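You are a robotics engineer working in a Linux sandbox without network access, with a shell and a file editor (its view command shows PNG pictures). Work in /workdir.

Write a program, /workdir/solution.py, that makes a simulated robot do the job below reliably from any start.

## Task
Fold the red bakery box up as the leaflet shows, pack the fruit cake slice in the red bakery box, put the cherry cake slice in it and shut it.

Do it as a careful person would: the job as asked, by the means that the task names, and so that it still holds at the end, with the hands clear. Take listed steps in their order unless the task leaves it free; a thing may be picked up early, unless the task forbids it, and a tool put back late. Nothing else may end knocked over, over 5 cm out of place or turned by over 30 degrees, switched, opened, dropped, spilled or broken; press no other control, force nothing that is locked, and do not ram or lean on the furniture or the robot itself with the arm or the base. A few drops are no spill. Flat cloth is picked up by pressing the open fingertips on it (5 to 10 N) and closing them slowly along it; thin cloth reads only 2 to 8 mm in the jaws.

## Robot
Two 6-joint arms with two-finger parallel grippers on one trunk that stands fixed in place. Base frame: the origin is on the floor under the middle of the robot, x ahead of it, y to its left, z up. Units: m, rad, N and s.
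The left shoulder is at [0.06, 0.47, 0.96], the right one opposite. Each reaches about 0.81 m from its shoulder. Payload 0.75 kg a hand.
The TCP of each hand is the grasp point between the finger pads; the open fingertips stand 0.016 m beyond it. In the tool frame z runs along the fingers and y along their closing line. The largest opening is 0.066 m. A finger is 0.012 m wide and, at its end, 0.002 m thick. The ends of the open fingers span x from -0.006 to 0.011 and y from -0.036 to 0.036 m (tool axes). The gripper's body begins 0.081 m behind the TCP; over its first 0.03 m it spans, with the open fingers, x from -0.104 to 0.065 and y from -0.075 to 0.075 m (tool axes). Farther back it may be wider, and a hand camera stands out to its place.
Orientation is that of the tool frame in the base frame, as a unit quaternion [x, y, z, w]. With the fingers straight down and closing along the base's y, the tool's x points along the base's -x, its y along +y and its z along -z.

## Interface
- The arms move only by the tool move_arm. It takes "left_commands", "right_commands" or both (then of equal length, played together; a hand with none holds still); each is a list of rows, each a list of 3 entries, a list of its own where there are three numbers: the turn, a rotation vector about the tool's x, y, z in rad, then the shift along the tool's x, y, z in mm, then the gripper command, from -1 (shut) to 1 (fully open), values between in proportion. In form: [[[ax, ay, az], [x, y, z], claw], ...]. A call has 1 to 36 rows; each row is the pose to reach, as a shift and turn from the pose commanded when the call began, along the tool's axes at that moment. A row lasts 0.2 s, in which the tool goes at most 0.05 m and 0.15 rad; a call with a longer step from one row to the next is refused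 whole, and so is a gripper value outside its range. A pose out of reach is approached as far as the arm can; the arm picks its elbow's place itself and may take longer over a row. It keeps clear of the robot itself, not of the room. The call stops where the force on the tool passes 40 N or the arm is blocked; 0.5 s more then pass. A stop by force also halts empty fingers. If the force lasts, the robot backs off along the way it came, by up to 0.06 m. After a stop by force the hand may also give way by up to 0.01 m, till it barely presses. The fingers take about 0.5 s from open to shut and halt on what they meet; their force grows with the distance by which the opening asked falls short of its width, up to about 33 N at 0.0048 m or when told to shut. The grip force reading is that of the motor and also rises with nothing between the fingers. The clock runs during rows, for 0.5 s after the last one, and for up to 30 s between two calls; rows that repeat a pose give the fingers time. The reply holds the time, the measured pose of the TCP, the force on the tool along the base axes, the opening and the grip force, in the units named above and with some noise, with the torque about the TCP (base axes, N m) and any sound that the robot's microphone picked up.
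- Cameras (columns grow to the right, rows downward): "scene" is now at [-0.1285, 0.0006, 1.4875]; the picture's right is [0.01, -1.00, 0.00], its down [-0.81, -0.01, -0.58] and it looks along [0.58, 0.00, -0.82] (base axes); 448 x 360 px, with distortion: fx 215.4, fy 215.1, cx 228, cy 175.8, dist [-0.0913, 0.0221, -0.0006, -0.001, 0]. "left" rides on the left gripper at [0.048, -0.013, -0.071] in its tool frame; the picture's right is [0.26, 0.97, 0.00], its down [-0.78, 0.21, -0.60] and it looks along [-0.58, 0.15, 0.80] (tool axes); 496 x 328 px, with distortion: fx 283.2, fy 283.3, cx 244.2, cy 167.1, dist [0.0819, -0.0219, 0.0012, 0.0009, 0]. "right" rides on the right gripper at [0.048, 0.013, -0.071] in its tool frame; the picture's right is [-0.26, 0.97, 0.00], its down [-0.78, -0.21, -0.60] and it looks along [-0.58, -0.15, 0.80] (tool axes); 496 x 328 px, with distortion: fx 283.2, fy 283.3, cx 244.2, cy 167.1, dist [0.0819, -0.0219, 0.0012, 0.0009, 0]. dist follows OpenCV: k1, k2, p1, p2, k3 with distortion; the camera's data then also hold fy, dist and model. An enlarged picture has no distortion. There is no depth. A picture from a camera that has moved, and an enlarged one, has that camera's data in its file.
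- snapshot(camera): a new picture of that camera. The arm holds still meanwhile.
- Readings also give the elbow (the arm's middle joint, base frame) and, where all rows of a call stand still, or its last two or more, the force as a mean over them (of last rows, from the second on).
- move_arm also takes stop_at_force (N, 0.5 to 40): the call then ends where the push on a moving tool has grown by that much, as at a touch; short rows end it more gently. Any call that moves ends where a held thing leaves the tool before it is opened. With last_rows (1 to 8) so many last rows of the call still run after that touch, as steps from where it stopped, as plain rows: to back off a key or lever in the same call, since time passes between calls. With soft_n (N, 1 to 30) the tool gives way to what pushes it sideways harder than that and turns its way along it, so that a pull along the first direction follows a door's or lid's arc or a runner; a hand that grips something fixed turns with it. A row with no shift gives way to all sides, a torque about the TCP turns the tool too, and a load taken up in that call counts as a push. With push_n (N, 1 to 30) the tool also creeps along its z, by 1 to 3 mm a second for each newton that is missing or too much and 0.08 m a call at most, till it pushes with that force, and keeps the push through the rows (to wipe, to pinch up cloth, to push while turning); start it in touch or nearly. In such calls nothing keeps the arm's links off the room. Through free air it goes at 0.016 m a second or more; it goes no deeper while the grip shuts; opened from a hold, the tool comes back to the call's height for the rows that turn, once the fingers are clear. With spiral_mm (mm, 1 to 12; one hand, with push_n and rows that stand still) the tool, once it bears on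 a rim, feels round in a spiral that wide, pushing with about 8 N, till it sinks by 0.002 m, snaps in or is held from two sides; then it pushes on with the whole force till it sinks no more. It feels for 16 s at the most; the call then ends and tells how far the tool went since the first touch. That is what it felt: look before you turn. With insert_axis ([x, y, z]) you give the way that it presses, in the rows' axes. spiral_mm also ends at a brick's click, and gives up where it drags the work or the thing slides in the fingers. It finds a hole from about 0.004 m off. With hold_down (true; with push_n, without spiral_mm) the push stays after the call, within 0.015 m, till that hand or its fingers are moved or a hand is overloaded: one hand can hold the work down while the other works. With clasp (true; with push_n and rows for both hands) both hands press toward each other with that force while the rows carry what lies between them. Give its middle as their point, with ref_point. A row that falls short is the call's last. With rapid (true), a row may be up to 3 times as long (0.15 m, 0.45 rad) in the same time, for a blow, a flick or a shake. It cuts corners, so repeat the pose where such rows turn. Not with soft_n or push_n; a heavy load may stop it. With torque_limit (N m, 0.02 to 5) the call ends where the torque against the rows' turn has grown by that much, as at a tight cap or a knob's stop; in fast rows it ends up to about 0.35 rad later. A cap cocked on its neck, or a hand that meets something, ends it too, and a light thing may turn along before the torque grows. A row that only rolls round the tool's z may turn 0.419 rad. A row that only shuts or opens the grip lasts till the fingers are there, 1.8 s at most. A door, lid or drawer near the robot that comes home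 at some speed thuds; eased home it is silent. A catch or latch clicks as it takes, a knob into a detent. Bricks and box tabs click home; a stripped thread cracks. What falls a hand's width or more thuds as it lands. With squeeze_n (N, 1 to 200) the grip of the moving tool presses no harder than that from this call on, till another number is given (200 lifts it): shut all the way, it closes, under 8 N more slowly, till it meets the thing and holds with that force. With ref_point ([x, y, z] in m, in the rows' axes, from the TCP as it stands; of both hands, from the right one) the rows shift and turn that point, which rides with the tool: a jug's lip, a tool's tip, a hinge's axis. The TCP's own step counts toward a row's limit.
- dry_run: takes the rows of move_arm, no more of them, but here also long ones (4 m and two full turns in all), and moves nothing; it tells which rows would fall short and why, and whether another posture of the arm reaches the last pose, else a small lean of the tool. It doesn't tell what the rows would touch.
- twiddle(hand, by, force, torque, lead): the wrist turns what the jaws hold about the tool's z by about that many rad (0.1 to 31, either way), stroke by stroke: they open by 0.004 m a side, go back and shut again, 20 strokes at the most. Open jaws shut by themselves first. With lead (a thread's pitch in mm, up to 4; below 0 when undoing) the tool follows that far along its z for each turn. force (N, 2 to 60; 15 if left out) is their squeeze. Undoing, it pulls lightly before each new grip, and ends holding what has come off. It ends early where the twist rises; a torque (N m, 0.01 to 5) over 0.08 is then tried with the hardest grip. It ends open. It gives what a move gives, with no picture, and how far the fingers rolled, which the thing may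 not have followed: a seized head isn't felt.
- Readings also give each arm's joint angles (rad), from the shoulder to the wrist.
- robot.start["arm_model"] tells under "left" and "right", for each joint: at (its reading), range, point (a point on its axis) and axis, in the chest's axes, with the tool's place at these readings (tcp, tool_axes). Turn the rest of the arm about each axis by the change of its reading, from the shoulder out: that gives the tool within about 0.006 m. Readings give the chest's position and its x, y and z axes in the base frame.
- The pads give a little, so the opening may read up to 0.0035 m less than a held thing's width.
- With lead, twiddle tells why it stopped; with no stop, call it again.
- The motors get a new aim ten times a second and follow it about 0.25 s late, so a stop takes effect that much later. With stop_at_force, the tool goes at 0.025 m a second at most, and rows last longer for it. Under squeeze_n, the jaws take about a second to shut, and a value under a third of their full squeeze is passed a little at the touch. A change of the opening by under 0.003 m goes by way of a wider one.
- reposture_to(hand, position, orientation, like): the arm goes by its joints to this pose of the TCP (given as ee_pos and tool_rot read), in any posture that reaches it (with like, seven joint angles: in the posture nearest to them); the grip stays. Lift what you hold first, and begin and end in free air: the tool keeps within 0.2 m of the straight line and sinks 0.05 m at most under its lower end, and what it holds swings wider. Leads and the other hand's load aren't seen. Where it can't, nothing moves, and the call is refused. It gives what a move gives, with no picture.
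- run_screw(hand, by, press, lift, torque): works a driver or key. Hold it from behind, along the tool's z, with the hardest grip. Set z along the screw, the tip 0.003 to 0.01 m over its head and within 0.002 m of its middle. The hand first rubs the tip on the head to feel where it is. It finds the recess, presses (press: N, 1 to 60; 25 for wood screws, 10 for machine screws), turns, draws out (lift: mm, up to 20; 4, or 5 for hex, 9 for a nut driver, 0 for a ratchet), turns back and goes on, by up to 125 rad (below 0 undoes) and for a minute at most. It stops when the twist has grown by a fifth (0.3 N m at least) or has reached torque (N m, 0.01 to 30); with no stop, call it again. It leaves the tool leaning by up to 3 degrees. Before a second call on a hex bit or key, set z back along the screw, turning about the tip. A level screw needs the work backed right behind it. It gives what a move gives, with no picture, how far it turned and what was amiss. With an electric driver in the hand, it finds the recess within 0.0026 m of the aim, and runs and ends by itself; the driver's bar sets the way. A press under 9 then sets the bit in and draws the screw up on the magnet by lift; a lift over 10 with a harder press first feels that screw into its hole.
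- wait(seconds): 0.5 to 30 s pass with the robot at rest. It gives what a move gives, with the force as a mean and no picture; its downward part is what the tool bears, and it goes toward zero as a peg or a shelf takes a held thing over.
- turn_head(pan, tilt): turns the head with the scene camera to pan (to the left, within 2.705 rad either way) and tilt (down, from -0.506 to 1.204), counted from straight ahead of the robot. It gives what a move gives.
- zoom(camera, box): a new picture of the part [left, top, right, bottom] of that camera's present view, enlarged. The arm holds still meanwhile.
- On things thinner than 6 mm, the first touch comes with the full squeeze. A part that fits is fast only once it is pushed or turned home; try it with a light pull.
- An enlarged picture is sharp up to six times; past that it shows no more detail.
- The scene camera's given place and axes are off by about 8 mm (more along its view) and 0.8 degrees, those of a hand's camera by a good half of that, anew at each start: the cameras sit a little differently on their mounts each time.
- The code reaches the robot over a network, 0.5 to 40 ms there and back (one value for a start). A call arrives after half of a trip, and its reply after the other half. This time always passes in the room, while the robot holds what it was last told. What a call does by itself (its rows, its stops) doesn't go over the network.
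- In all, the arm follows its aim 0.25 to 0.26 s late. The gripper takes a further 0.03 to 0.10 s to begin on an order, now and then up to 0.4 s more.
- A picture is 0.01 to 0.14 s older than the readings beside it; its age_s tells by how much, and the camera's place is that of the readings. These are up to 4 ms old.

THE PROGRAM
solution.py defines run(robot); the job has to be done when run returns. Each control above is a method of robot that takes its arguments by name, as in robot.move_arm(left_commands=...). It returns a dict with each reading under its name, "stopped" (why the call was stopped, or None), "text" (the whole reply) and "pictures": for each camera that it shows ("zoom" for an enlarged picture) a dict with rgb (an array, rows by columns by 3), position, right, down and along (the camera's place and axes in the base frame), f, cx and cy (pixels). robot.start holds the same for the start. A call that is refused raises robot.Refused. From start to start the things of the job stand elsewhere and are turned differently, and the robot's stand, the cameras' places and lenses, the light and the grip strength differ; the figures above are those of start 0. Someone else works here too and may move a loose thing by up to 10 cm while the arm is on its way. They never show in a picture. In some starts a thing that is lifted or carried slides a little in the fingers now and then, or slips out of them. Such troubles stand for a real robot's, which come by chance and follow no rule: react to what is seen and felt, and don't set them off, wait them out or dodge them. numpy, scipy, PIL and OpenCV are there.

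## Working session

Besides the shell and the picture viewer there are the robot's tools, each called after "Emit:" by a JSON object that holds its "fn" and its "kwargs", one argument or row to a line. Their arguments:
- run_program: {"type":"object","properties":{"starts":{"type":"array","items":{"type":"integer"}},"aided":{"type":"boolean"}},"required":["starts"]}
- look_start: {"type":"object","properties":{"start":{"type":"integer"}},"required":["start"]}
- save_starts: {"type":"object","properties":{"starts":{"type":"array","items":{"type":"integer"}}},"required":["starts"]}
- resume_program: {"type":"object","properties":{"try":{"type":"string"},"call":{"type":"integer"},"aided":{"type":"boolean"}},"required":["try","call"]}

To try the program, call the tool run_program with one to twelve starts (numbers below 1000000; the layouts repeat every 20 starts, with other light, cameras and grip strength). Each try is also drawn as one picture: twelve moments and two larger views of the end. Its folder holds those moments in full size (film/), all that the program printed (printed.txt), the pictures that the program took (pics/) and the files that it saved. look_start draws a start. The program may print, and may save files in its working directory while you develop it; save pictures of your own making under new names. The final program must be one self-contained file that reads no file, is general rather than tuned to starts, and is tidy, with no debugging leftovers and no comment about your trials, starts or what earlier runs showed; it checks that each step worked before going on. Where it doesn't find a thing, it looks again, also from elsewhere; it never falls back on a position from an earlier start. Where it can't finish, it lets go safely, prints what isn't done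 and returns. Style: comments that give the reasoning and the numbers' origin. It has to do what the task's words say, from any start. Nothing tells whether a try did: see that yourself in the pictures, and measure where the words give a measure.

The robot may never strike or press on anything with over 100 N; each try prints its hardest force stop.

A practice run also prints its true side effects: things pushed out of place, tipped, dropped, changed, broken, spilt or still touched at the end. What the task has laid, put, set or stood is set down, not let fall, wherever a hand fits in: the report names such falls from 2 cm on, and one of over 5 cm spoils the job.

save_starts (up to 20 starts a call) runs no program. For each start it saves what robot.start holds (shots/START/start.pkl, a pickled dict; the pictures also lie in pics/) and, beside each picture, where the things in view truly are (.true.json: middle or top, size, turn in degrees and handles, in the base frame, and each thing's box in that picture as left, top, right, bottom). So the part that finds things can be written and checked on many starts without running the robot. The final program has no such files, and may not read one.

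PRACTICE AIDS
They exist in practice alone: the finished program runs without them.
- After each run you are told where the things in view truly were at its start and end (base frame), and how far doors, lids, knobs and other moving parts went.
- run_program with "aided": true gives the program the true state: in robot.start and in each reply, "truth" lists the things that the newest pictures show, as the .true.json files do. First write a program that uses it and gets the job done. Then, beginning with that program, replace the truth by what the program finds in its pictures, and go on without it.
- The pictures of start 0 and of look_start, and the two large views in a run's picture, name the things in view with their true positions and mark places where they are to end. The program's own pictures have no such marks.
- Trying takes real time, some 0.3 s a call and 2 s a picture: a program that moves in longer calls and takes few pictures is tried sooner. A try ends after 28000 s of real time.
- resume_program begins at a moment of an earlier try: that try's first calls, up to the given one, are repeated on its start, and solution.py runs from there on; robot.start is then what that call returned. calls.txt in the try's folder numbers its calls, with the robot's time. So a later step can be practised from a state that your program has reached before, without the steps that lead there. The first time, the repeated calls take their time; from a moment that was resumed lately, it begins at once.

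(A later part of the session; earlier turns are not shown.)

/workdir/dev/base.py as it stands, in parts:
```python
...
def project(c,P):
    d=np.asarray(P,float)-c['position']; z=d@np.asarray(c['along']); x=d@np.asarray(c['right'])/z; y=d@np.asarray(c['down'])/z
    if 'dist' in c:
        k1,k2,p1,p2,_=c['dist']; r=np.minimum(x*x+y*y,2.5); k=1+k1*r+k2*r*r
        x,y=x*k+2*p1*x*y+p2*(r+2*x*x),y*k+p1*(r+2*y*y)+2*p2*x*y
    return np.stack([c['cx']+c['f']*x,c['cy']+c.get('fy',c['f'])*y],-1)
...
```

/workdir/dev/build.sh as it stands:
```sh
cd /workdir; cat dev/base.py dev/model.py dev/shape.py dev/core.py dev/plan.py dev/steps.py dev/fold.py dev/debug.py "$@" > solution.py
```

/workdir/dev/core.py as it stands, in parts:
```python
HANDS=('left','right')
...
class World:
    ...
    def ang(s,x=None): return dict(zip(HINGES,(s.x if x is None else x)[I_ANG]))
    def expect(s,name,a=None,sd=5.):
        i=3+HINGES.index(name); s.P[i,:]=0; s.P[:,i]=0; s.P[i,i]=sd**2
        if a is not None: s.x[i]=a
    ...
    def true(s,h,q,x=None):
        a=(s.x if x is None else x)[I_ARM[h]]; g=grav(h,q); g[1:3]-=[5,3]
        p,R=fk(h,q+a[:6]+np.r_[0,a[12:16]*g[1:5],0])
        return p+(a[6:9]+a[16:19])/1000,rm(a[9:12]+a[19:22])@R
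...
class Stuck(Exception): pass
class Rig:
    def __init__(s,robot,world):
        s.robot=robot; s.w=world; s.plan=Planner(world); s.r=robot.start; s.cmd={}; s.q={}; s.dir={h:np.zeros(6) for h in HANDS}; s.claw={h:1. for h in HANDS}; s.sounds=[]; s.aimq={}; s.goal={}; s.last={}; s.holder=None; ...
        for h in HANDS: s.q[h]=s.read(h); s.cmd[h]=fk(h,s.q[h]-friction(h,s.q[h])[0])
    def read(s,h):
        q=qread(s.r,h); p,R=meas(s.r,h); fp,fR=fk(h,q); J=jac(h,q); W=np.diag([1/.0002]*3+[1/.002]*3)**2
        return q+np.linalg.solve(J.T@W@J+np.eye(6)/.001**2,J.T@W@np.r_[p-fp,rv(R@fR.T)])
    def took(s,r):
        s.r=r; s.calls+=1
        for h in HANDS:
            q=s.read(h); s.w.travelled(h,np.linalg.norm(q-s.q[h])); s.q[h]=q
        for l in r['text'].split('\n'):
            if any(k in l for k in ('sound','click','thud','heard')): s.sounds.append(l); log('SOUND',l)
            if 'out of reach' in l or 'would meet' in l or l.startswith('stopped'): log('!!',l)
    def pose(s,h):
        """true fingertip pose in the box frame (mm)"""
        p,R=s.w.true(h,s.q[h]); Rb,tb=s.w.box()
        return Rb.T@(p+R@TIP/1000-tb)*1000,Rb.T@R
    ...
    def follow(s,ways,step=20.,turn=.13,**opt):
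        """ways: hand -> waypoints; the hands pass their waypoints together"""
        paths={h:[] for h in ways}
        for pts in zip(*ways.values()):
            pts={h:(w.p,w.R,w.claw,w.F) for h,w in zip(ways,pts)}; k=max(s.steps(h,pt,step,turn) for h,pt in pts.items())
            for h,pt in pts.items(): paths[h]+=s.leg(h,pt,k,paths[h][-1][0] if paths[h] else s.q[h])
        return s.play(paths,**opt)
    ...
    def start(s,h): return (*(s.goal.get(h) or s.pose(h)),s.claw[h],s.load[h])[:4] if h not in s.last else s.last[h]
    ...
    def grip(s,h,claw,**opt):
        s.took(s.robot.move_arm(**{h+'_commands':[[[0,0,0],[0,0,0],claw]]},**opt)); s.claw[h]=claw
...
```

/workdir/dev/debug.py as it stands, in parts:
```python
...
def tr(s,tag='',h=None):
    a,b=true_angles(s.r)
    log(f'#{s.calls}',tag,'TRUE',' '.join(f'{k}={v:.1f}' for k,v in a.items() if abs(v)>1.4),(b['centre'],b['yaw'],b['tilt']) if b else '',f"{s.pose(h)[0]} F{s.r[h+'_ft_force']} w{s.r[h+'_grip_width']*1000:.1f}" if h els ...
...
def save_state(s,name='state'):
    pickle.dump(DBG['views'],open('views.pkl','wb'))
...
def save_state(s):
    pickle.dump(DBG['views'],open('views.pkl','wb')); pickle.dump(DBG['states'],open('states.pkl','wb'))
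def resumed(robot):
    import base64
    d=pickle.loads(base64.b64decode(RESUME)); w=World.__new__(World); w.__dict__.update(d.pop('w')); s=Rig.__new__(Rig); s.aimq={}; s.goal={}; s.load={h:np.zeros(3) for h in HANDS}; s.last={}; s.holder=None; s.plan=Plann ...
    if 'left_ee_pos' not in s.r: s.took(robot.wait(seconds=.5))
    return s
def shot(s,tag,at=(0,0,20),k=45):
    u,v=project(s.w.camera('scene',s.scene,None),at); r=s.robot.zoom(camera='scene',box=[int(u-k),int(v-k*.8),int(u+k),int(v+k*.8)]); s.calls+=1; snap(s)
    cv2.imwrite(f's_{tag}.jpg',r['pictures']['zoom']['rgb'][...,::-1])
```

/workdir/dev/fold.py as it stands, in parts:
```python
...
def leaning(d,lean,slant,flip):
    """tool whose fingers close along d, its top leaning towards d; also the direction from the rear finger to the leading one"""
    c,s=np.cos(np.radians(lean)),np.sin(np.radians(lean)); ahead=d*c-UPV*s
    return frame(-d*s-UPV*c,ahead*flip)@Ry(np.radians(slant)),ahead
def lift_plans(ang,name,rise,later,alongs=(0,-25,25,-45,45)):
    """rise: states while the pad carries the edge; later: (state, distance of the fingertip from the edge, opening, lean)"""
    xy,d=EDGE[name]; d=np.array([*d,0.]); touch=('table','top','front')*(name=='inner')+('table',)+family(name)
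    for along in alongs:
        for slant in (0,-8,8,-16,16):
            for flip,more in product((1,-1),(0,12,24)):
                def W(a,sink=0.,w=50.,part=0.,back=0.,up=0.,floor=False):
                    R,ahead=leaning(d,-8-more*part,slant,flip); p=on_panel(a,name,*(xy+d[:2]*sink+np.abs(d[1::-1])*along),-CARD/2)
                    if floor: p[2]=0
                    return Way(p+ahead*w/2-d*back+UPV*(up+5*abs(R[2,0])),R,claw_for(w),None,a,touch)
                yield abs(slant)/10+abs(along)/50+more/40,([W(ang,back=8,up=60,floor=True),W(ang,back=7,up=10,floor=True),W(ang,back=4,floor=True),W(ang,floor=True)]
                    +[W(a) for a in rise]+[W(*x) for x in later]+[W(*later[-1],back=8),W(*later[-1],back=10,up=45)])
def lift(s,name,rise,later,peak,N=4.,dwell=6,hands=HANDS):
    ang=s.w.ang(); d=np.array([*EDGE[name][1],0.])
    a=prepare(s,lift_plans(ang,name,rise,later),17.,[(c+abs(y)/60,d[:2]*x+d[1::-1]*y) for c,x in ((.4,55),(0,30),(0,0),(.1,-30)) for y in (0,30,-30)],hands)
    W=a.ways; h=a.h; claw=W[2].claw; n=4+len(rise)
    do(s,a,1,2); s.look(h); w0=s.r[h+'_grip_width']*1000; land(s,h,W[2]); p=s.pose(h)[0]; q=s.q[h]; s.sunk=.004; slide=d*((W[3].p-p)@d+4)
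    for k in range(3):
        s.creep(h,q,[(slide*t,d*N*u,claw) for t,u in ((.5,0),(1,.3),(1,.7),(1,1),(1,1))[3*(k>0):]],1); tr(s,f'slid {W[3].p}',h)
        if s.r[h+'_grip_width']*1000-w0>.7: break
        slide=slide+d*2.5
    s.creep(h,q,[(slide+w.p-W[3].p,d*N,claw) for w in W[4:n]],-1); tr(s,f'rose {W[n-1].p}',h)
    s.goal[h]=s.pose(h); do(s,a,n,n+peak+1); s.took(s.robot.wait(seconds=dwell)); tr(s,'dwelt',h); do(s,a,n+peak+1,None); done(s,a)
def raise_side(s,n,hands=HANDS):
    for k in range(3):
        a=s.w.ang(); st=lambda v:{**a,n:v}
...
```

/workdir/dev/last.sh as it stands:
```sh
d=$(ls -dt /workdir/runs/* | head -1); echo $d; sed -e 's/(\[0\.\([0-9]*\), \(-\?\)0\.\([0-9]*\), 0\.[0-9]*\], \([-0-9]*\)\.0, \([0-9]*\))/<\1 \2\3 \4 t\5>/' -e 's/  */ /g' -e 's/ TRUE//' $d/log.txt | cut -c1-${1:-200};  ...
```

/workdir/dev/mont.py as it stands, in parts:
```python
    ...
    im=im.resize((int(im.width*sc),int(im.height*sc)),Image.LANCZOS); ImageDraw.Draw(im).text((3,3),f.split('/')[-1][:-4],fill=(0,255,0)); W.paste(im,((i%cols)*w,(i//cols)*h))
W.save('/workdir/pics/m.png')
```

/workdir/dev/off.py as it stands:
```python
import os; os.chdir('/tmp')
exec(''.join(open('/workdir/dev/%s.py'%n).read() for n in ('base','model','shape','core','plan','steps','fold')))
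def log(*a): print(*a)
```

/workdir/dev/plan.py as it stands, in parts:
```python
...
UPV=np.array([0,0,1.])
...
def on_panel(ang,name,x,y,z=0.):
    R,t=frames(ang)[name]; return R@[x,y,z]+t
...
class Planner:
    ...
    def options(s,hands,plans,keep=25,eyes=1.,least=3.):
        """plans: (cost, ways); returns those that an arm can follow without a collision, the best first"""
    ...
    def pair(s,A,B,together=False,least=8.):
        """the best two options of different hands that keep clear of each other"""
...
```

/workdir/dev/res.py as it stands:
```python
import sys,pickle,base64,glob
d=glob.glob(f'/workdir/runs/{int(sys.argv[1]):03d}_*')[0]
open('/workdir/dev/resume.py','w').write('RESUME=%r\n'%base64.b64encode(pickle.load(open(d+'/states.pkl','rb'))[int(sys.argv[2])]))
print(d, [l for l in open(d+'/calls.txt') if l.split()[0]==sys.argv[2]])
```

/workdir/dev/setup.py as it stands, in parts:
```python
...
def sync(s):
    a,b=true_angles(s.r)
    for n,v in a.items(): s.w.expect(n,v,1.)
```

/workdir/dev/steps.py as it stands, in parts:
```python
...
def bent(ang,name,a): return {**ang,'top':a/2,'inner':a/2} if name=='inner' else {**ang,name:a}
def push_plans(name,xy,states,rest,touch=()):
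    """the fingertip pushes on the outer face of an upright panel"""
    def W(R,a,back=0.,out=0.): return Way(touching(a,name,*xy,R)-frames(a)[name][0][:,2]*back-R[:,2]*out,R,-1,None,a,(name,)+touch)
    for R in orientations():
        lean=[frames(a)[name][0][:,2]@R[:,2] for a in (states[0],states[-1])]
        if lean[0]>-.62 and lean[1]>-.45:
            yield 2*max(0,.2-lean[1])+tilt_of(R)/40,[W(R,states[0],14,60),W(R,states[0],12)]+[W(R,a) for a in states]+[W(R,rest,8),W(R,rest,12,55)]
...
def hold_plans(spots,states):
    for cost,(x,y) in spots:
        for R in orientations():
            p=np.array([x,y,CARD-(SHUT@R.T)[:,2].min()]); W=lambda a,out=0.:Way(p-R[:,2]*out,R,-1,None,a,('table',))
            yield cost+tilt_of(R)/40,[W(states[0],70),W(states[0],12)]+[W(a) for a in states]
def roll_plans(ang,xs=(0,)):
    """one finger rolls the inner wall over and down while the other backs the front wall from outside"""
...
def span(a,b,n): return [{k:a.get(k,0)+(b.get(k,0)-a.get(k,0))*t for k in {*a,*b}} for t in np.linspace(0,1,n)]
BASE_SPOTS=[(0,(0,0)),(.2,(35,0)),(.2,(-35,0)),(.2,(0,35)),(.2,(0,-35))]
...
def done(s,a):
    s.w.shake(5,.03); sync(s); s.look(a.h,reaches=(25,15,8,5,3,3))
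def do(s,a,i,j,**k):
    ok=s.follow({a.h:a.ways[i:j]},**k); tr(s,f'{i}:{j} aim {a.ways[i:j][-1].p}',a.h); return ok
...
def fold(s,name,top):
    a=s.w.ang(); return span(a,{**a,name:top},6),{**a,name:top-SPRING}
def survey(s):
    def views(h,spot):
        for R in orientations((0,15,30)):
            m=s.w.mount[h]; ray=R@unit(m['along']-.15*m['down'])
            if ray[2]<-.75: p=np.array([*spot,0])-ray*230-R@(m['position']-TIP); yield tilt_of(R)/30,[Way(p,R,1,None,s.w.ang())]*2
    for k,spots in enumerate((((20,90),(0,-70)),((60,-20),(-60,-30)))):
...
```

Emit:
{"fn": "resume_program", "kwargs": {
  "try": "030_start0",
  "call": 16,
  "aided": true
}}

```text
start 0: the program ran to its end; ended at 155 s after 75 calls; force stops 0; side effects: sb box is still touched; picture: runs/044_start0/film.png
truly, at the start (base frame, m): red bakery box middle [0.351, 0.151, 0.741], turned 32.0 degrees; fruit cake slice middle [0.536, -0.107, 0.76], turned -56.0 degrees; red bakery box inside top [0.35, 0.153, 0.743], turned 32.0 degrees; cherry cake slice middle [0.613, -0.061, 0.76], turned -63.0 degrees; red bakery box back wall middle [0.298, 0.236, 0.741], turned to -0.0 degrees (shut 90.0, open 0.0); red bakery box left side middle [0.264, 0.097, 0.741], turned to -0.0 degrees (shut 90.0, open 0.0); red bakery box left back ear middle [0.212, 0.182, 0.741], turned to 0.0 degrees (shut 90.0, open 0.0); red bakery box front wall middle [0.404, 0.067, 0.741], turned to -0.0 degrees (shut 90.0, open 0.0); red bakery box right side middle [0.438, 0.205, 0.741], turned to -0.0 degrees (shut 90.0, open 0.0); red bakery box right back ear middle [0.385, 0.29, 0.741], turned to 0.0 degrees (shut 90.0, open 0.0); red bakery box left front ear middle [0.317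, 0.013, 0.741], turned to -0.0 degrees (shut 90.0, open 0.0); red bakery box wall top middle [0.419, 0.042, 0.741], turned to -0.0 degrees (shut 90.0, open 0.0); red bakery box lid middle [0.248, 0.316, 0.741], turned to 0.0 degrees (shut 90.0, open 0.0); red bakery box right front ear middle [0.49, 0.12, 0.741], turned to -0.0 degrees (shut 90.0, open 0.0); red bakery box inner wall middle [0.434, 0.018, 0.741], turned to 0.0 degrees (shut 90.0, open 0.0); red bakery box right lid wing middle [0.324, 0.367, 0.741], turned to 0.0 degrees (shut 90.0, open 0.0)
truly, at the end (base frame, m): red bakery box middle [0.39, 0.152, 0.741], turned 37.0 degrees; fruit cake slice middle [0.536, -0.107, 0.76], turned -56.0 degrees; red bakery box inside top [0.389, 0.153, 0.743], turned 37.0 degrees; cherry cake slice middle [0.613, -0.061, 0.76], turned -63.0 degrees; red bakery box right side middle [0.454, 0.2, 0.767], turned to 80.9 degrees (shut 90.0, open 0.0); red bakery box left front ear middle [0.394, 0.059, 0.772], turned to 78.8 degrees (shut 90.0, open 0.0); red bakery box back wall middle [0.33, 0.231, 0.742], turned to 0.2 degrees (shut 90.0, open 0.0); red bakery box right back ear middle [0.395, 0.279, 0.767], turned to -0.3 degrees (shut 90.0, open 0.0); red bakery box front wall middle [0.45, 0.072, 0.741], turned to -0.0 degrees (shut 90.0, open 0.0); red bakery box right front ear middle [0.515, 0.12, 0.767], turned to -0.3 degrees (shut 90.0, open 0.0); red bakery box left side middle [0.325, 0.103, 0.767], turned to 79.0 degrees (shut 90.0, open 0.0); red bakery box wall top middle [0.467, 0.049, 0.742], turned to 0.1 degrees (shut 90.0, open 0.0); red bakery box inner wall middle [0.485, 0.026, 0.742], turned to -0.0 degrees (shut 90.0, open 0.0); red bakery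 box left back ear middle [0.265, 0.182, 0.766], turned to -0.4 degrees (shut 90.0, open 0.0); red bakery box lid middle [0.273, 0.307, 0.742], turned to -0.2 degrees (shut 90.0, open 0.0); red bakery box right lid wing middle [0.344, 0.364, 0.742], turned to 0.3 degrees (shut 90.0, open 0.0)
truly, parts that move: red bakery box back wall turns from 90 (shut) to 0 (open) degrees: -0 at the start, -0 to 0.2 on the way, 0.2 at the end; red bakery box left side turns from 90 (shut) to 0 (open) degrees: -0 at the start, -0 to 138.7 on the way, 79 at the end; red bakery box left back ear turns from 90 (shut) to 0 (open) degrees: 0 at the start, -8.5 to 0 on the way, -0.4 at the end; red bakery box front wall turns from 90 (shut) to 0 (open) degrees: -0 at the start, -0 to 0.4 on the way, -0 at the end; red bakery box right side turns from 90 (shut) to 0 (open) degrees: -0 at the start, -0 to 139.3 on the way, 80.9 at the end; red bakery box right back ear turns from 90 (shut) to 0 (open) degrees: 0 at the start, -0.3 to 0.5 on the way, -0.3 at the end; red bakery box left front ear turns from 90 (shut) to 0 (open) degrees: -0 at the start, -8.5 to 141 on the way, 78.8 at the end; red bakery box wall top turns from 90 (shut) to 0 (open) degrees: -0 at the start, -0 to 0.1 on the way, 0.1 at the end
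```

```bash
cd /workdir; sh dev/last.sh 170
```

```text
/workdir/runs/044_start0
pair cost 2.7 gap 26 [('right', 2.1, 31, (0, 8, 90)), ('left', 0.6, 78, (0, 0, 30))] 50 72
#22 held 17 <38 14 36 t0> [53.9 3.3 4.1] F[3.4, -2.1, 25.8] w0.0
felt left 1.0 sd 2.5
#24 1:2 aim [-110. -25. 13.5] <38 14 36 t0> [-109.7 -26.2 12.3] F[0.5, 3.4, 4.8] w50.1
felt right 1.0 sd 1.0
#29 slid [-103. -25. 3.5] <38 139 36 t0> [-104.1 -24.4 4.4] F[-8.0, -4.6, 13.8] w51.9
#30 rose [-90.9 -25. 38.2] <382 14 36 t0> [-80.4 -32.3 42.2] F[6.5, 13.8, -5.4] w50.0
#31 8:13 aim [-32. -25. 32.7] <382 14 36 t0> [-33.5 -25.3 32.6] F[-7.7, -17.0, 4.0] w29.9
#32 dwelt <382 14 36 t0> [-31.9 -24.8 32.9] F[-5.0, -11.7, 4.2] w29.9
#33 13:None aim [-80.7 -25. 90.6] <382 14 36 t0> [-78.9 -25.2 91.3] F[0.7, 0.1, -7.6] w40.0
pair cost 2.7 gap 26 [('right', 2.1, 33, (0, 8, 90)), ('left', 0.6, 78, (0, 0, 30))] 50 72
#39 held 17 <382 14 36 t0> [54.3 4. 3.1] F[2.4, -2.8, 25.4] w0.0
felt left 0.0 sd 1.4
#41 1:2 aim [-110.1 -25. 13.5] <383 14 36 t0> [-110.6 -27. 14.4] F[1.1, 3.9, 4.4] w50.2
felt right 0.8 sd 1.0
#45 slid [-103.1 -25. 3.5] <383 14 36 t0> [-102.3 -24.8 4.8] F[-11.5, -15.5, 10.8] w51.4
#46 rose [-90.9 -25. 38.2] sideL=33.5 <385 141 36 t0> [-91.9 -26.3 33.5] F[-1.7, 8.3, -8.0] w51.0
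#47 8:13 aim [-32. -25. 32.7] sideL=136.4 fearL=-2.1 bearL=-2.0 <386 142 36 t0> [-37. -22.8 33.2] F[-13.6, -25.9, 8.8] w31.1
#48 dwelt sideL=138.7 fearL=-8.5 bearL=-8.5 <387 142 36 t0> [-35.6 -23. 32.4] F[-10.8, -18.5, 6.6] w31.0
#49 13:None aim [-80.7 -25. 90.6] sideL=80.8 <387 142 36 t0> [-78.6 -24. 91.7] F[1.2, -0.7, -7.0] w40.1
pair cost 4.6 gap 22 [('left', 1.4, 60, (180, 8, -90)), ('right', 2.8, 8, (30, 24, -60))] 25 10
#55 held 17 sideL=80.8 <388 143 36 t0> [-34.5 -30.8 4.6] F[-10.3, -21.1, 16.5] w0.1
felt right -0.1 sd 2.0
#57 1:2 aim [110. 0. 13.5] sideL=80.8 <388 143 36 t0> [109.2 -0.8 12.2] F[-11.9, 7.3, 4.8] w50.1
felt left 0.6 sd 1.1
#60 slid [103. 0. 3.5] sideL=80.8 <388 143 36 t0> [104.4 -0.8 4.4] F[7.7, 6.3, 8.6] w51.3
#61 rose [90.9 0. 38.2] sideR=4.7 sideL=80.8 <388 143 37 t0> [76.1 -5.3 39.4] F[14.6, -9.7, -5.9] w50.2
#62 8:13 aim [32. 0. 32.7] sideR=4.7 sideL=80.8 <388 143 37 t0> [31.2 0.7 29.4] F[4.4, -2.5, 4.7] w30.3
#63 dwelt sideR=4.7 sideL=80.8 <388 144 37 t0> [29.5 2. 27.5] F[0.9, 0.2, 4.5] w30.3
#64 13:None aim [80.7 0. 90.6] sideR=4.7 sideL=80.8 <388 144 37 t0> [78.3 -0.7 88.6] F[-3.1, -0.5, -7.3] w40.3
pair cost 4.6 gap 22 [('left', 1.4, 60, (180, 8, -90)), ('right', 2.8, 8, (30, 24, -60))] 25 8
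#70 held 17 sideR=4.7 sideL=80.0 <39 149 37 t0> [-34.1 -30.9 4.8] F[-10.2, -21.2, 15.9] w0.1
felt right 0.2 sd 1.5
#72 1:2 aim [110. 0. 13.5] sideR=4.7 sideL=80.0 <39 15 37 t0> [107.9 1.5 11.3] F[3.6, -2.4, 4.0] w50.2
felt left 0.9 sd 1.1
#75 slid [103. 0. 3.5] sideR=4.7 sideL=80.0 <39 15 37 t0> [101.5 1.2 4.7] F[-6.7, 12.1, 7.5] w51.3
#76 rose [90.9 0. 38.2] sideR=45.4 sideL=80.0 <39 15 37 t0> [87.9 2.4 37.8] F[10.6, 2.0, -7.9] w51.2
#77 8:13 aim [32. 0. 32.7] sideR=136.1 sideL=80.0 fearR=-2.2 <39 15 37 t0> [40.6 -0.2 34.6] F[9.1, 1.9, 7.8] w30.3
#78 dwelt sideR=139.3 sideL=80.0 fearR=-9.7 <39 15 37 t0> [39.1 -0.1 33.4] F[6.9, 2.6, 8.4] w30.7
#79 13:None aim [80.7 0. 90.6] sideR=81.0 sideL=80.0 <39 15 37 t0> [79.4 0.6 88.6] F[-2.9, 0.9, -7.6] w39.4
pair cost 1.5 gap 32 [('right', 0.9, 25, (60, 24, 60)), ('left', 0.5, 27, (0, 0, 0))] 50 60
#85 held 18 sideR=80.9 sideL=79.9 <39 152 37 t0> [35.1 4.4 3.3] F[1.9, -0.5, 26.9] w0.1
felt left 0.3 sd 1.8
#87 1:2 aim [-104.9 -111.8 28.5] sideR=80.9 sideL=79.9 <39 152 37 t0> [-105. -112.2 30.7] F[-9.4, -11.3, 5.2] w0.1
#88 2:-2 aim [-46.6 -48.2 38.8] sideR=80.9 sideL=88.7 fearL=141.0 <39 152 37 t0> [-44.7 -51.3 40.3] F[17.7, 21.4, -4.4] w0.1
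#89 dwelt sideR=80.9 sideL=82.8 fearL=136.0 <39 152 37 t0> [-45. -49.7 42.2] F[10.6, 12.2, -5.2] w0.1
#91 fearL sideR=80.9 sideL=79.0 fearL=78.8 <39 152 37 t0> 
Traceback (most recent call last):
 File "solution.py", line 782, in run
 for n,x in (('fearL',-108),('fearR',108)): ear(s,n,(x,-112),135)
 ~~~^^^^^^^^^^^^^^^^^^
 File "solution.py", line 774, in ear
 o=prepare(s,push_plans(n,xy,st,{**a,n:70}))
 File "solution.py", line 646, in prepare
 a,b=P.pair(A,P.options({h for h in HANDS for x in A if x.h!=h},hold_plans(spots,st),60,.3)); let_go(s)
 ~~~~~~^^^^^^^^^^^^^^^^^^^^^^^^^^^^^^^^^^^^^^^^^^^^^^^^^^^^^^^^^^^^^^^^^^^^^^^^^^^^^^^^^
 File "solution.py", line 547, in pair
 if not best: raise Stuck(f'no room for both hands ({len(A)}, {len(B)} options)')
 ^^^^^^^^^^^^^^^^^^^^^^^^^^^^^^^^^^^^^^^^^^^^^^^^^^^^^^^^^^^^^^^^^^^
<run_path>.Stuck: no room for both hands (25, 0 options)

254.21796798706055 154.8
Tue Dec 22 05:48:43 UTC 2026
```

```bash
cd /workdir; cat > /tmp/lay.py <<'EOF'
import json,glob,pickle,numpy as np,cv2
exec(open('/workdir/dev/off.py').read())
ims=[]
for n in range(20):
    d=pickle.load(open(f'/workdir/shots/{n}/start.pkl','rb')); c=d['pictures']['scene']
    T={t['name']:t for t in json.load(open(glob.glob(f'/workdir/shots/{n}/pics/*scene*.true.json')[0]))} if 1 else 0
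    f,ch=T['fruit cake slice'],T['cherry cake slice']
    print(n,[round(v*1000) for v in f['centre'][:2]],f['yaw'],[round(v*1000) for v in ch['centre'][:2]],ch['yaw'],[k for k in T if 'box' not in k and 'slice' not in k])
    X,Y=np.meshgrid(np.arange(.85,.1,-.002),np.arange(.65,-.5,-.002),indexing='ij')
    u=project({**c,'position':np.array(c['position'])},np.stack([X,Y,X*0+.74],-1)).astype(np.float32)
    im=cv2.remap(c['rgb'],u[...,0],u[...,1],cv2.INTER_LINEAR); im=np.clip(im*(140/np.median(im)),0,255).astype(np.uint8)
    for sh in (.47,-.47): cv2.circle(im,(int((.65-sh)/.002),int((.85-.06)/.002)),300,(0,255,0),1)
    cv2.putText(im,str(n),(5,25),0,.8,(0,0,255),2); ims.append(im)
cv2.imwrite('/workdir/pics/m.png',cv2.resize(np.vstack([np.hstack(ims[i:i+4]) for i in range(0,20,4)]),None,fx=.8,fy=.8,interpolation=cv2.INTER_AREA)[...,::-1])
EOF
python /tmp/lay.py 2>&1 | tail -22
```

```text
Traceback (most recent call last):
  File "/tmp/lay.py", line 6, in <module>
    T={t['name']:t for t in json.load(open(glob.glob(f'/workdir/shots/{n}/pics/*scene*.true.json')[0]))} if 1 else 0
       ~^^^^^^^^
TypeError: string indices must be integers, not 'str'
```

View /workdir/pics/m.png

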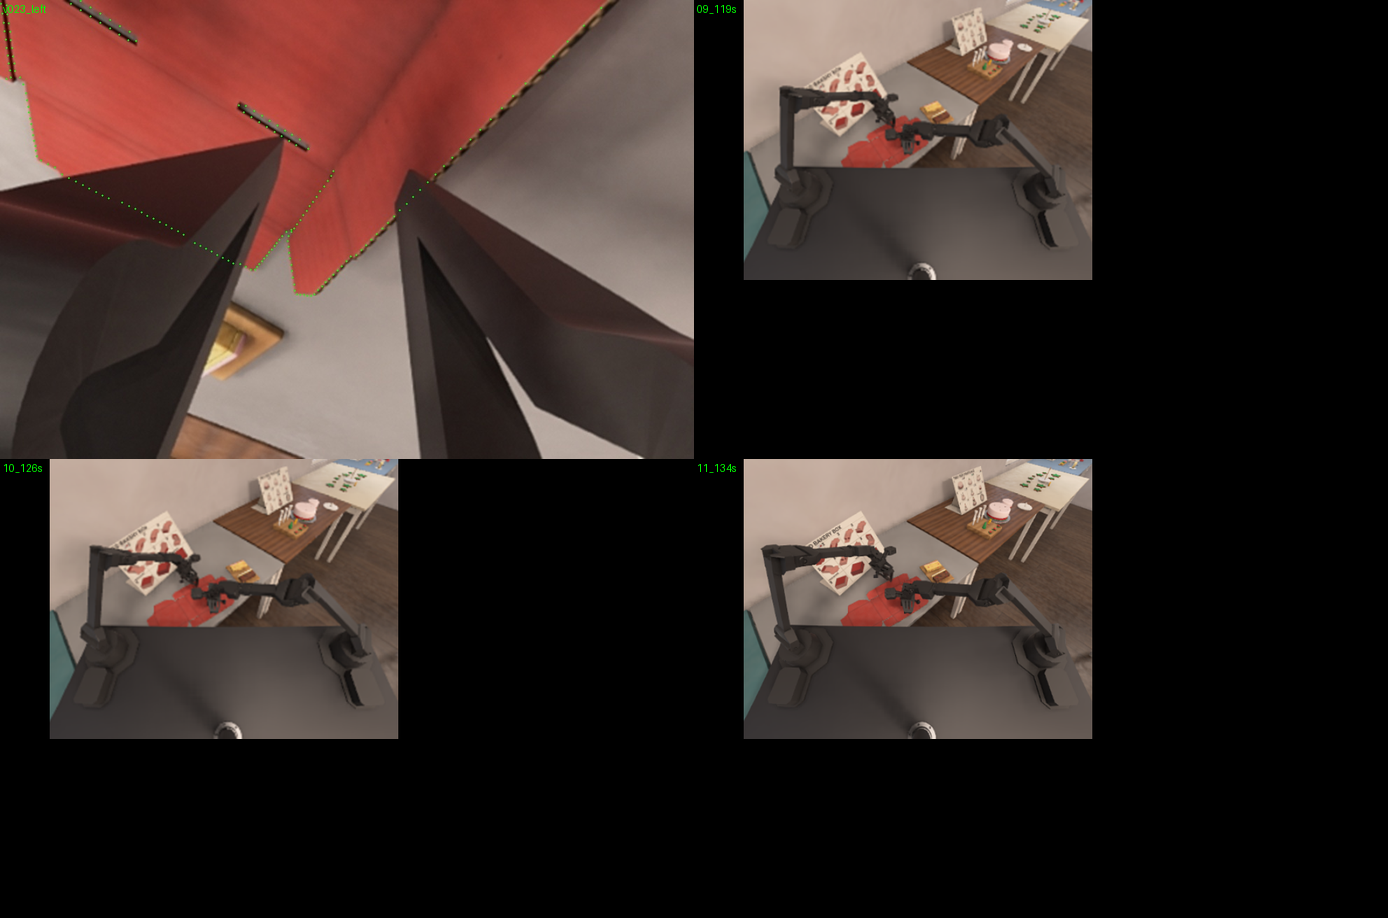

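```bash
cd /workdir; python -c "
import json,glob
d=json.load(open(glob.glob('/workdir/shots/3/pics/*scene*.true.json')[0])); print(str(d)[:700])"; sed -i "s/\[0\]))} if 1 else 0/[0]))['things']}/" /tmp/lay.py; python /tmp/lay.py 2>&1 | tail -22
```

```text
{'time_s': 0.0, 'things': [{'name': 'red bakery box', 'centre': [0.408, 0.216, 0.741], 'size': [0.153, 0.148, 0.003], 'yaw': 56.0, 'tilt': 0, 'foot_top_z': [0.74, 0.743], 'box': [167, 131, 220, 174]}, {'name': 'fruit cake slice', 'centre': [0.512, -0.055, 0.76], 'size': [0.1, 0.048, 0.02], 'yaw': -64.0, 'tilt': 0, 'foot_top_z': [0.75, 0.77], 'box': [249, 125, 277, 142]}, {'name': 'red bakery box inside', 'top': [0.407, 0.217, 0.743], 'size': [0.126, 0.111], 'yaw': 56.0}, {'name': 'cherry cake slice', 'centre': [0.595, -0.02, 0.76], 'size': [0.1, 0.048, 0.02], 'yaw': -71.0, 'tilt': 0, 'foot_top_z': [0.75, 0.77], 'box': [242, 110, 267, 126]}, {'name': 'red bakery box back wall', 'centre': [0.3
0 [536, -107] -56.0 [613, -61] -63.0 []
1 [481, -58] -54.0 [556, -9] -61.0 []
2 [472, -37] -44.0 [538, 25] -51.0 ['serving board']
3 [512, -55] -64.0 [595, -20] -71.0 []
4 [386, -314] -114.0 [466, -356] -121.0 ['serving board']
5 [532, -85] -38.0 [591, -17] -45.0 ['serving board']
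6 [521, -76] -72.0 [608, -53] -79.0 []
7 [507, -116] -47.0 [576, -59] -54.0 []
8 [535, -81] -59.0 [615, -39] -66.0 ['serving board']
9 [531, -103] -60.0 [611, -62] -67.0 ['serving board']
10 [354, -320] -90.0 [444, -325] -97.0 ['serving board', 'carousel vane', 'vane rest']
11 [490, -87] -48.0 [560, -30] -55.0 ['serving board']
12 [522, -102] -60.0 [602, -61] -67.0 []
13 [517, -119] -27.0 [562, -42] -34.0 []
14 [538, -122] -38.0 [597, -54] -45.0 ['serving board']
15 [488, -145] -52.0 [562, -93] -59.0 ['serving board']
16 [572, -128] -53.0 [647, -78] -60.0 []
17 [355, -317] -94.0 [444, -328] -101.0 ['serving board']
18 [493, -87] -44.0 [559, -26] -51.0 ['serving board']
19 [436, -326] -80.0 [526, -316] -87.0 ['serving board']
```

View /workdir/pics/m.png

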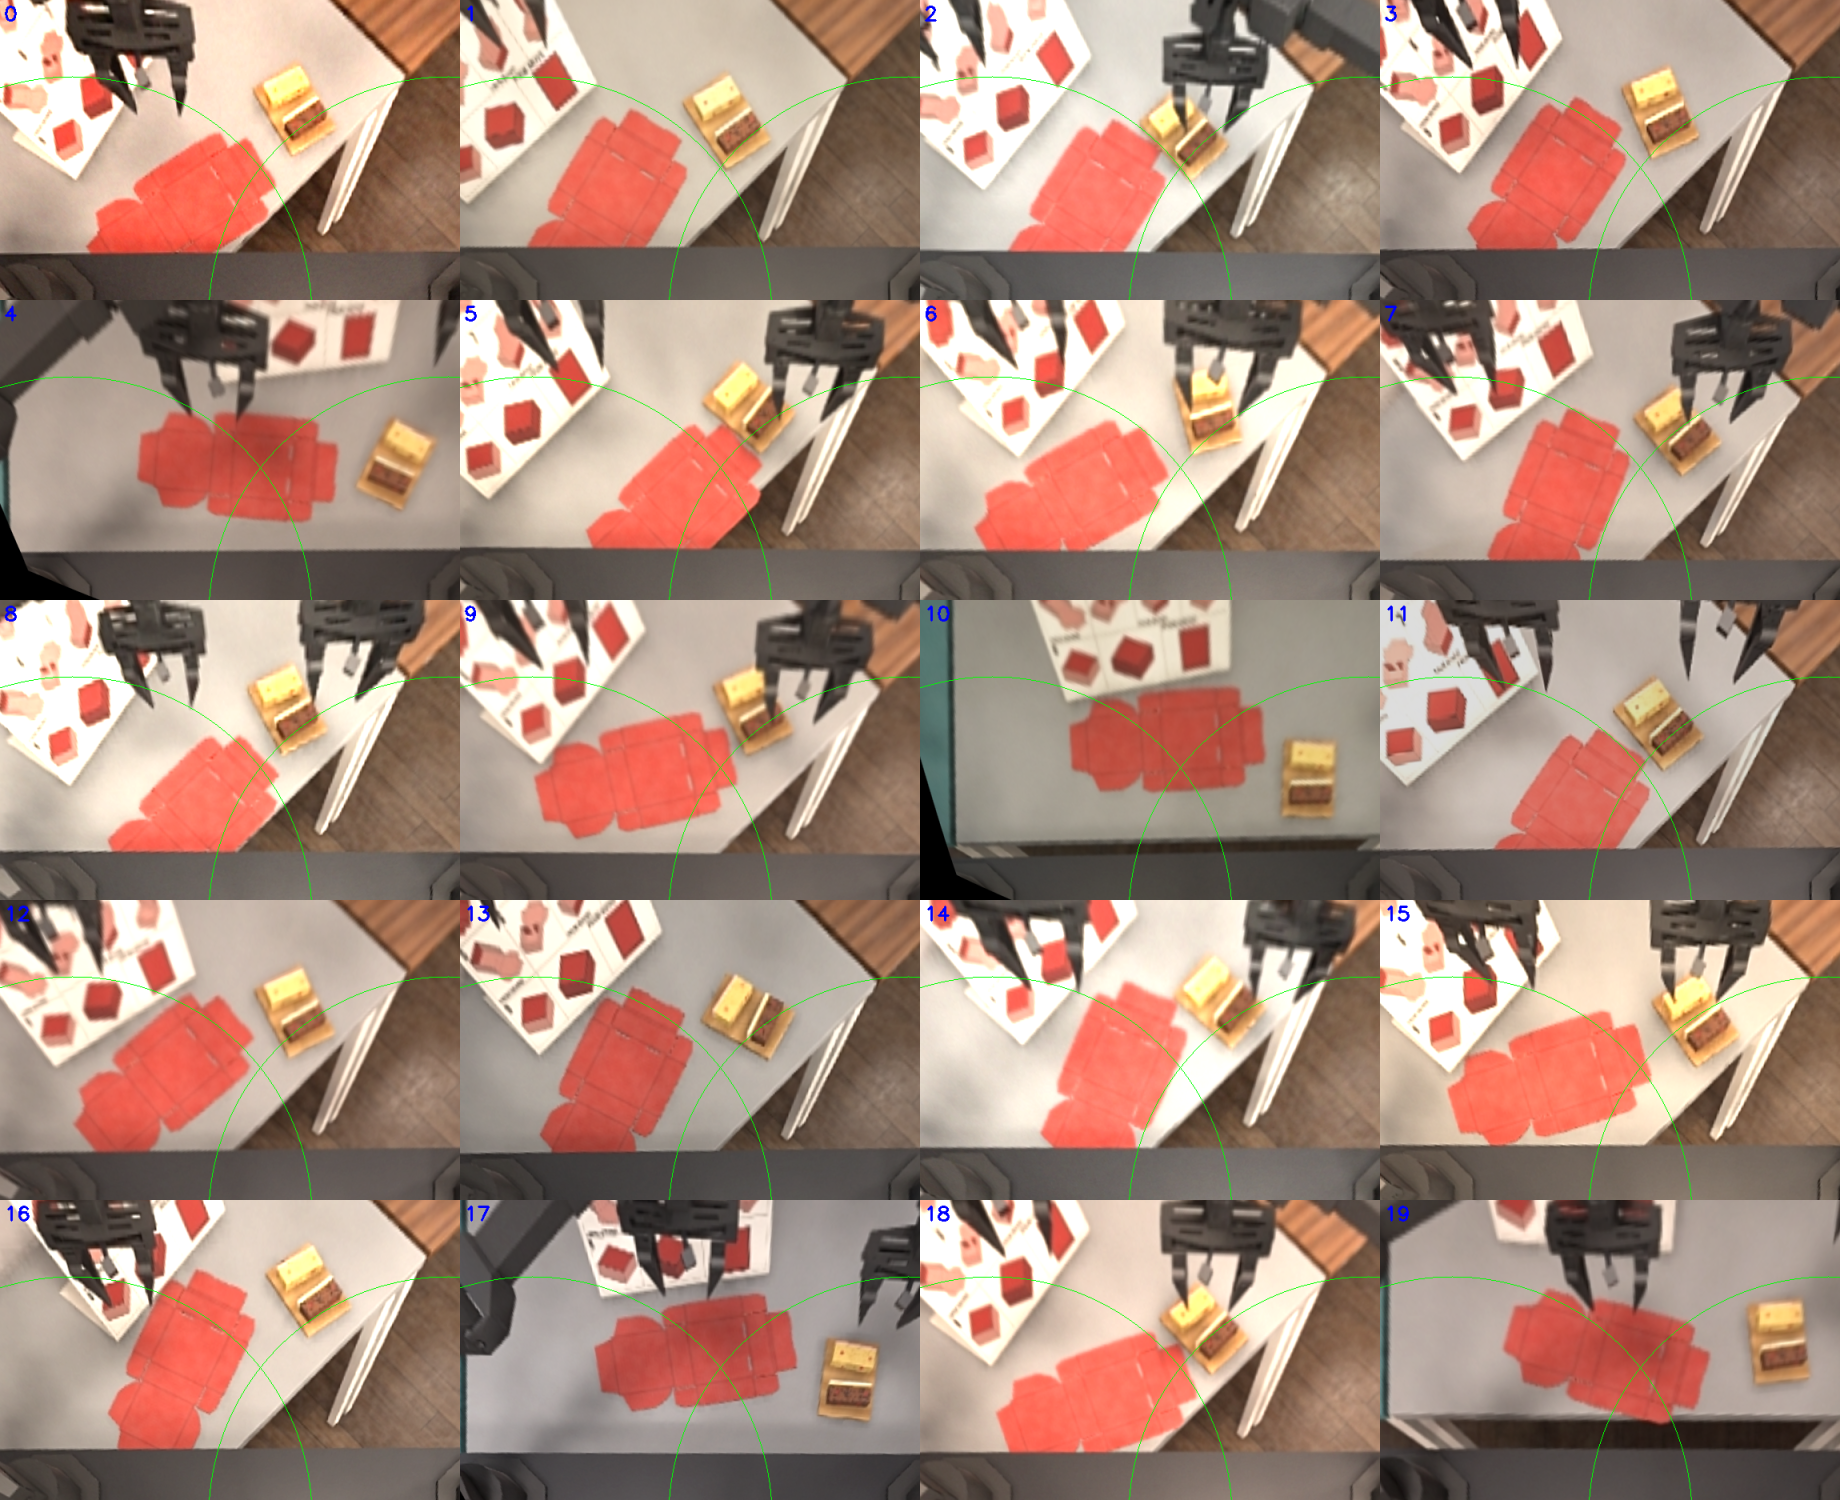

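```bash
cd /workdir; python - <<'EOF'
p='/workdir/dev/fold.py'; t=open(p).read()
t=t.replace("""            for flip,more in product((1,-1),(0,12,24)):
                def W(a,sink=0.,w=50.,part=0.,back=0.,up=0.,floor=False):
                    R,ahead=leaning(d,-8-more*part,slant,flip); p=on_panel(a,name,*(xy+d[:2]*sink+""","""            for flip,(more,aside) in product((1,-1),((0,0),(12,0),(24,0))+((0,14),(14,14))*(slant!=0)):
                def W(a,sink=0.,w=50.,part=0.,back=0.,up=0.,floor=False):
                    R,ahead=leaning(d,-8-more*part,slant+np.sign(slant)*aside*part,flip); sink-=3*(name=='inner' and abs(along)>24); p=on_panel(a,name,*(xy+d[:2]*sink+""").replace("+more/40,","+(more+aside)/40,")
t=t.replace("alongs=(0,-25,25,-45,45)","alongs=(0,-18,18,-42,42)")
t=t.replace("""    s.goal[h]=s.pose(h); do(s,a,n,n+peak+1);""","""    s.goal[h]=s.pose(h)
    if s.r[h+'_grip_width']*1000-w0<.3 and ang[name]<15 and name.startswith('side'): s.follow({h:[W[0]._replace(p=s.pose(h)[0]+UPV*30)]}); return done(s,a)
    do(s,a,n,n+peak+1);""").replace("for k in range(3):\n        a=s.w.ang()","for k in range(6):\n        a=s.w.ang()")
t+='''def flat_spots(ang,but=()):
    spots=list(BASE_SPOTS)
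    if 'front' not in but and max(abs(ang[n]) for n in ('front','top','inner'))<4: spots+=[(.4,(x,y)) for x in (-50,0,50) for y in (-108,-158)]
    if 'back' not in but and max(abs(ang[n]) for n in ('back','lid'))<4: spots+=[(.4,(x,y)) for x in (-45,0,45) for y in (108,160)]
    return spots
def fold_ear(s,n,top=138):
    a=s.w.ang(); st=span(a,{**a,n:top},7); xy=(108 if n[-1]=='R' else -108,-112 if n[0]=='f' else 111)
    o=prepare(s,push_plans(n,xy,st,{**a,n:70}),15.,flat_spots(a))
    do(s,o,1,2); do(s,o,2,-2); s.took(s.robot.wait(seconds=5)); tr(s,'dwelt',o.h); s.follow({o.h:o.ways[5:-3][::-1]+o.ways[-2:]}); done(s,o); tr(s,n)
def raise_front(s):
    for k in range(5):
        a=s.w.ang(); st=lambda f,r:{**bent(a,'inner',r),'front':f}
        lift(s,'inner',[st(f,f*.6) for f in (4,9,15,22) if f>a['front']] or [a],[(st(38,20),6,50,.3),(st(60,28),12,50,.6),(st(85,36),14,46,1),(st(92,65),14,40,1),(st(92,100),14,34,1),(st(88,70),14,40,1),(st(70,55),14,44,1),(st(48,46),14,44,1)],4,N=3)
        if s.w.ang()['front']>35: return
def lock_front(s):
    a=prepare(s,roll_plans(s.w.ang(),(0,-30,30)),15.,flat_spots(s.w.ang()))
    for i in range(1,9): do(s,a,i,i+1)
    s.grip(a.h,-1); tr(s,'squeezed',a.h); do(s,a,-2,None); done(s,a)
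'''
open(p,'w').write(t)
EOF
cat > dev/e1.py <<'EOF'
def run(robot):
    s=resumed(robot); t0=time.time()
    try:
        sync(s); fold_ear(s,'fearR'); raise_front(s); shot(s,'front'); lock_front(s); shot(s,'locked')
    except Exception: import traceback; log(traceback.format_exc()[-600:])
    finally: save_state(s); log(time.time()-t0,s.r['time_s'])
EOF
python dev/res.py 44 91; sh dev/build.sh dev/setup.py dev/resume.py dev/e1.py
cat > /tmp/t3.py <<'EOF'
exec(open('/workdir/dev/off.py').read())
w=World(390,152,np.radians(37)); P=Planner(w)
for n,v in dict(sideR=81,sideL=79,fearL=79).items(): w.expect(n,v)
class S: pass
class Done(Exception): pass
def prepare(s,plans,press=18.,spots=BASE_SPOTS,hands=HANDS):
    t=time.time(); A=P.options(hands,plans)
    if not A: raise Stuck('out of reach')
    st=[x.ang for x in A[0].ways]; st=[st[0],st[len(st)//2],st[-3],st[-1]]
    a,b=P.pair(A,P.options({h for h in HANDS for x in A if x.h!=h},hold_plans(spots,st),60,.3)); print('   ',a.ways[2].p.round(),b.ways[2].p.round(),round(time.time()-t,1)); raise Done
s=S(); s.w=w; s.plan=P
def T(f,*a,**after):
    try: f(s,*a)
    except Done: pass
    except Stuck as e: print(f.__name__,a,e)
    for n,v in after.items(): w.expect(n,v)
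T(fold_ear,'fearR',fearR=79); T(raise_front,front=52,top=23,inner=23); T(lock_front)
EOF
python /tmp/t3.py
```

```text
/workdir/runs/044_start0 ['91 154.8 s snapshot\n']
pair cost 2.9 gap 23 [('left', 1.4, 17, (-90, 12, -60)), ('right', 1.2, 35, (0, 12, 120))] 25 60
    [  98. -112.   30.] [ -50. -158.    4.] 2.5
pair cost 5.8 gap 11 [('right', 3.5, 28, (45, 11, 45)), ('left', 0.6, 34, (0, 0, 90))] 8 60
    [ -42. -163.    4.] [ 0. 55.  3.] 3.8
pair cost 3.6 gap 45 [('right', 3.0, 23, (43, 28, 47)), ('left', 0.6, 33, (0, 0, 60))] 3 60
    [-30. -81.  70.] [  0. 108.   3.] 3.2
```

Emit:
{"fn": "resume_program", "kwargs": {
  "try": "044_start0",
  "call": 91,
  "aided": true
}}

```text
start 0: the program ran to its end; ended at 177 s after 11 calls; force stops 0; side effects: sb box inner is still touched; picture: runs/045_start0/film.png
truly, at the start (base frame, m): red bakery box middle [0.351, 0.151, 0.741], turned 32.0 degrees; fruit cake slice middle [0.536, -0.107, 0.76], turned -56.0 degrees; red bakery box inside top [0.35, 0.153, 0.743], turned 32.0 degrees; cherry cake slice middle [0.613, -0.061, 0.76], turned -63.0 degrees; red bakery box back wall middle [0.298, 0.236, 0.741], turned to -0.0 degrees (shut 90.0, open 0.0); red bakery box left side middle [0.264, 0.097, 0.741], turned to -0.0 degrees (shut 90.0, open 0.0); red bakery box left back ear middle [0.212, 0.182, 0.741], turned to 0.0 degrees (shut 90.0, open 0.0); red bakery box front wall middle [0.404, 0.067, 0.741], turned to -0.0 degrees (shut 90.0, open 0.0); red bakery box right side middle [0.438, 0.205, 0.741], turned to -0.0 degrees (shut 90.0, open 0.0); red bakery box right back ear middle [0.385, 0.29, 0.741], turned to 0.0 degrees (shut 90.0, open 0.0); red bakery box left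 front ear middle [0.317, 0.013, 0.741], turned to -0.0 degrees (shut 90.0, open 0.0); red bakery box wall top middle [0.419, 0.042, 0.741], turned to -0.0 degrees (shut 90.0, open 0.0); red bakery box lid middle [0.248, 0.316, 0.741], turned to 0.0 degrees (shut 90.0, open 0.0); red bakery box right front ear middle [0.49, 0.12, 0.741], turned to -0.0 degrees (shut 90.0, open 0.0); red bakery box inner wall middle [0.434, 0.018, 0.741], turned to 0.0 degrees (shut 90.0, open 0.0); red bakery box right lid wing middle [0.324, 0.367, 0.741], turned to 0.0 degrees (shut 90.0, open 0.0)
truly, at the end (base frame, m): red bakery box middle [0.337, 0.133, 0.742], turned 57.0 degrees; fruit cake slice middle [0.536, -0.107, 0.76], turned -56.0 degrees; red bakery box inside top [0.336, 0.133, 0.743], turned 57.0 degrees; red bakery box inner wall middle [0.469, 0.047, 0.741], turned to 0.5 degrees (shut 90.0, open 0.0); red bakery box wall top middle [0.445, 0.063, 0.741], turned to 0.0 degrees (shut 90.0, open 0.0); red bakery box left front ear middle [0.372, 0.047, 0.772], turned to 79.3 degrees (shut 90.0, open 0.0); red bakery box front wall middle [0.421, 0.078, 0.742], turned to -0.7 degrees (shut 90.0, open 0.0); red bakery box right front ear middle [0.462, 0.142, 0.768], turned to 8.1 degrees (shut 90.0, open 0.0); red bakery box left side middle [0.293, 0.064, 0.767], turned to 79.5 degrees (shut 90.0, open 0.0); serving board middle [0.574, -0.084, 0.745], turned -59.0 degrees; red bakery box right side middle [0.381, 0.199, 0.767], turned to 82.9 degrees (shut 90.0, open 0.0); red bakery box right back ear middle [0.298, 0.255, 0.767], turned to -3.0 degrees (shut 90.0, open 0.0); red bakery box back wall middle [0.254, 0.187, 0.742], turned to 0.2 degrees (shut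 90.0, open 0.0); red bakery box leaflet middle [0.633, 0.433, 0.873], turned -33.0 degrees; red bakery box lid middle [0.174, 0.238, 0.742], turned to -0.0 degrees (shut 90.0, open 0.0); red bakery box right lid wing middle [0.221, 0.317, 0.742], turned to 0.2 degrees (shut 90.0, open 0.0)
truly, parts that move: red bakery box back wall turns from 90 (shut) to 0 (open) degrees: -0 at the start, -0 to 0.2 on the way, 0.2 at the end; red bakery box left side turns from 90 (shut) to 0 (open) degrees: -0 at the start, -0 to 139.3 on the way, 79.5 at the end; red bakery box left back ear turns from 90 (shut) to 0 (open) degrees: 0 at the start, -9.7 to 0 on the way, -0.3 at the end; red bakery box front wall turns from 90 (shut) to 0 (open) degrees: -0 at the start, -0.7 to 0.2 on the way, -0.7 at the end; red bakery box right side turns from 90 (shut) to 0 (open) degrees: -0 at the start, -0 to 142.3 on the way, 82.9 at the end; red bakery box right back ear turns from 90 (shut) to 0 (open) degrees: 0 at the start, -16.7 to 0.2 on the way, -3 at the end; red bakery box left front ear turns from 90 (shut) to 0 (open) degrees: -0 at the start, -9.8 to 141.4 on the way, 79.3 at the end; red bakery box wall top turns from 90 (shut) to 0 (open) degrees: -0 at the start, -0.1 to 0.1 on the way, 0 at the end
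```

```bash
cd /workdir; sh dev/last.sh 190 | sed 's/side\([RL]\)/s\1/g'
```

```text
/workdir/runs/045_start0
pair cost 2.4 gap 26 [('left', 1.3, 18, (-120, 12, 0)), ('right', 1.1, 37, (30, 12, -120))] 25 60
#96 held 15 sR=82.8 sL=79.5 fearR=-3.1 fearL=79.4 bearR=-3.0 <392 153 37 t0> [ -53.2 -157.5 3.7] F[-9.5, -13.5, 15.6] w0.1
felt right -0.1 sd 1.8
#98 1:2 aim [ 109.1 -110.5 29.1] sR=82.8 sL=79.5 fearR=-3.1 fearL=79.4 bearR=-3.0 <392 153 37 t0> [ 106.8 -108.5 25.9] F[-19.8, 13.2, 3.8] w0.0
#99 2:-2 aim [ 42.4 -49.7 37.6] sR=95.6 sL=79.5 fearR=22.3 fearL=79.3 bearR=-3.0 <338 133 57 t0> [ 44.5 -50.9 39.5] F[15.9, -11.2, -4.2] w0.0
#100 dwelt sR=95.5 sL=79.5 fearR=21.6 fearL=79.3 bearR=-3.0 <337 133 57 t0> [ 44.7 -49.2 39.8] F[10.7, -7.8, -4.5] w0.0
#102 fearR sR=82.9 sL=79.5 fearR=8.1 fearL=79.3 bearR=-3.0 <337 133 57 t0> 
]*x+d[1::-1]*y) for c,x in ((.4,55),(0,30),(0,0),(.1,-30)) for y in (0,30,-30)],hands)
 File "solution.py", line 646, in prepare
 a,b=P.pair(A,P.options({h for h in HANDS for x in A if x.h!=h},hold_plans(spots,st),60,.3)); let_go(s)
 ~~~~~~^^^^^^^^^^^^^^^^^^^^^^^^^^^^^^^^^^^^^^^^^^^^^^^^^^^^^^^^^^^^^^^^^^^^^^^^^^^^^^^^^
 File "solution.py", line 547, in pair
 if not best: raise Stuck(f'no room for both hands ({len(A)}, {len(B)} options)')
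 ^^^^^^^^^^^^^^^^^^^^^^^^^^^^^^^^^^^^^^^^^^^^^^^^^^^^^^^^^^^^^^^^^^^
<run_path>.Stuck: no room for both hands (5, 60 options)

43.935604095458984 177.0
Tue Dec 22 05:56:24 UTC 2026
```

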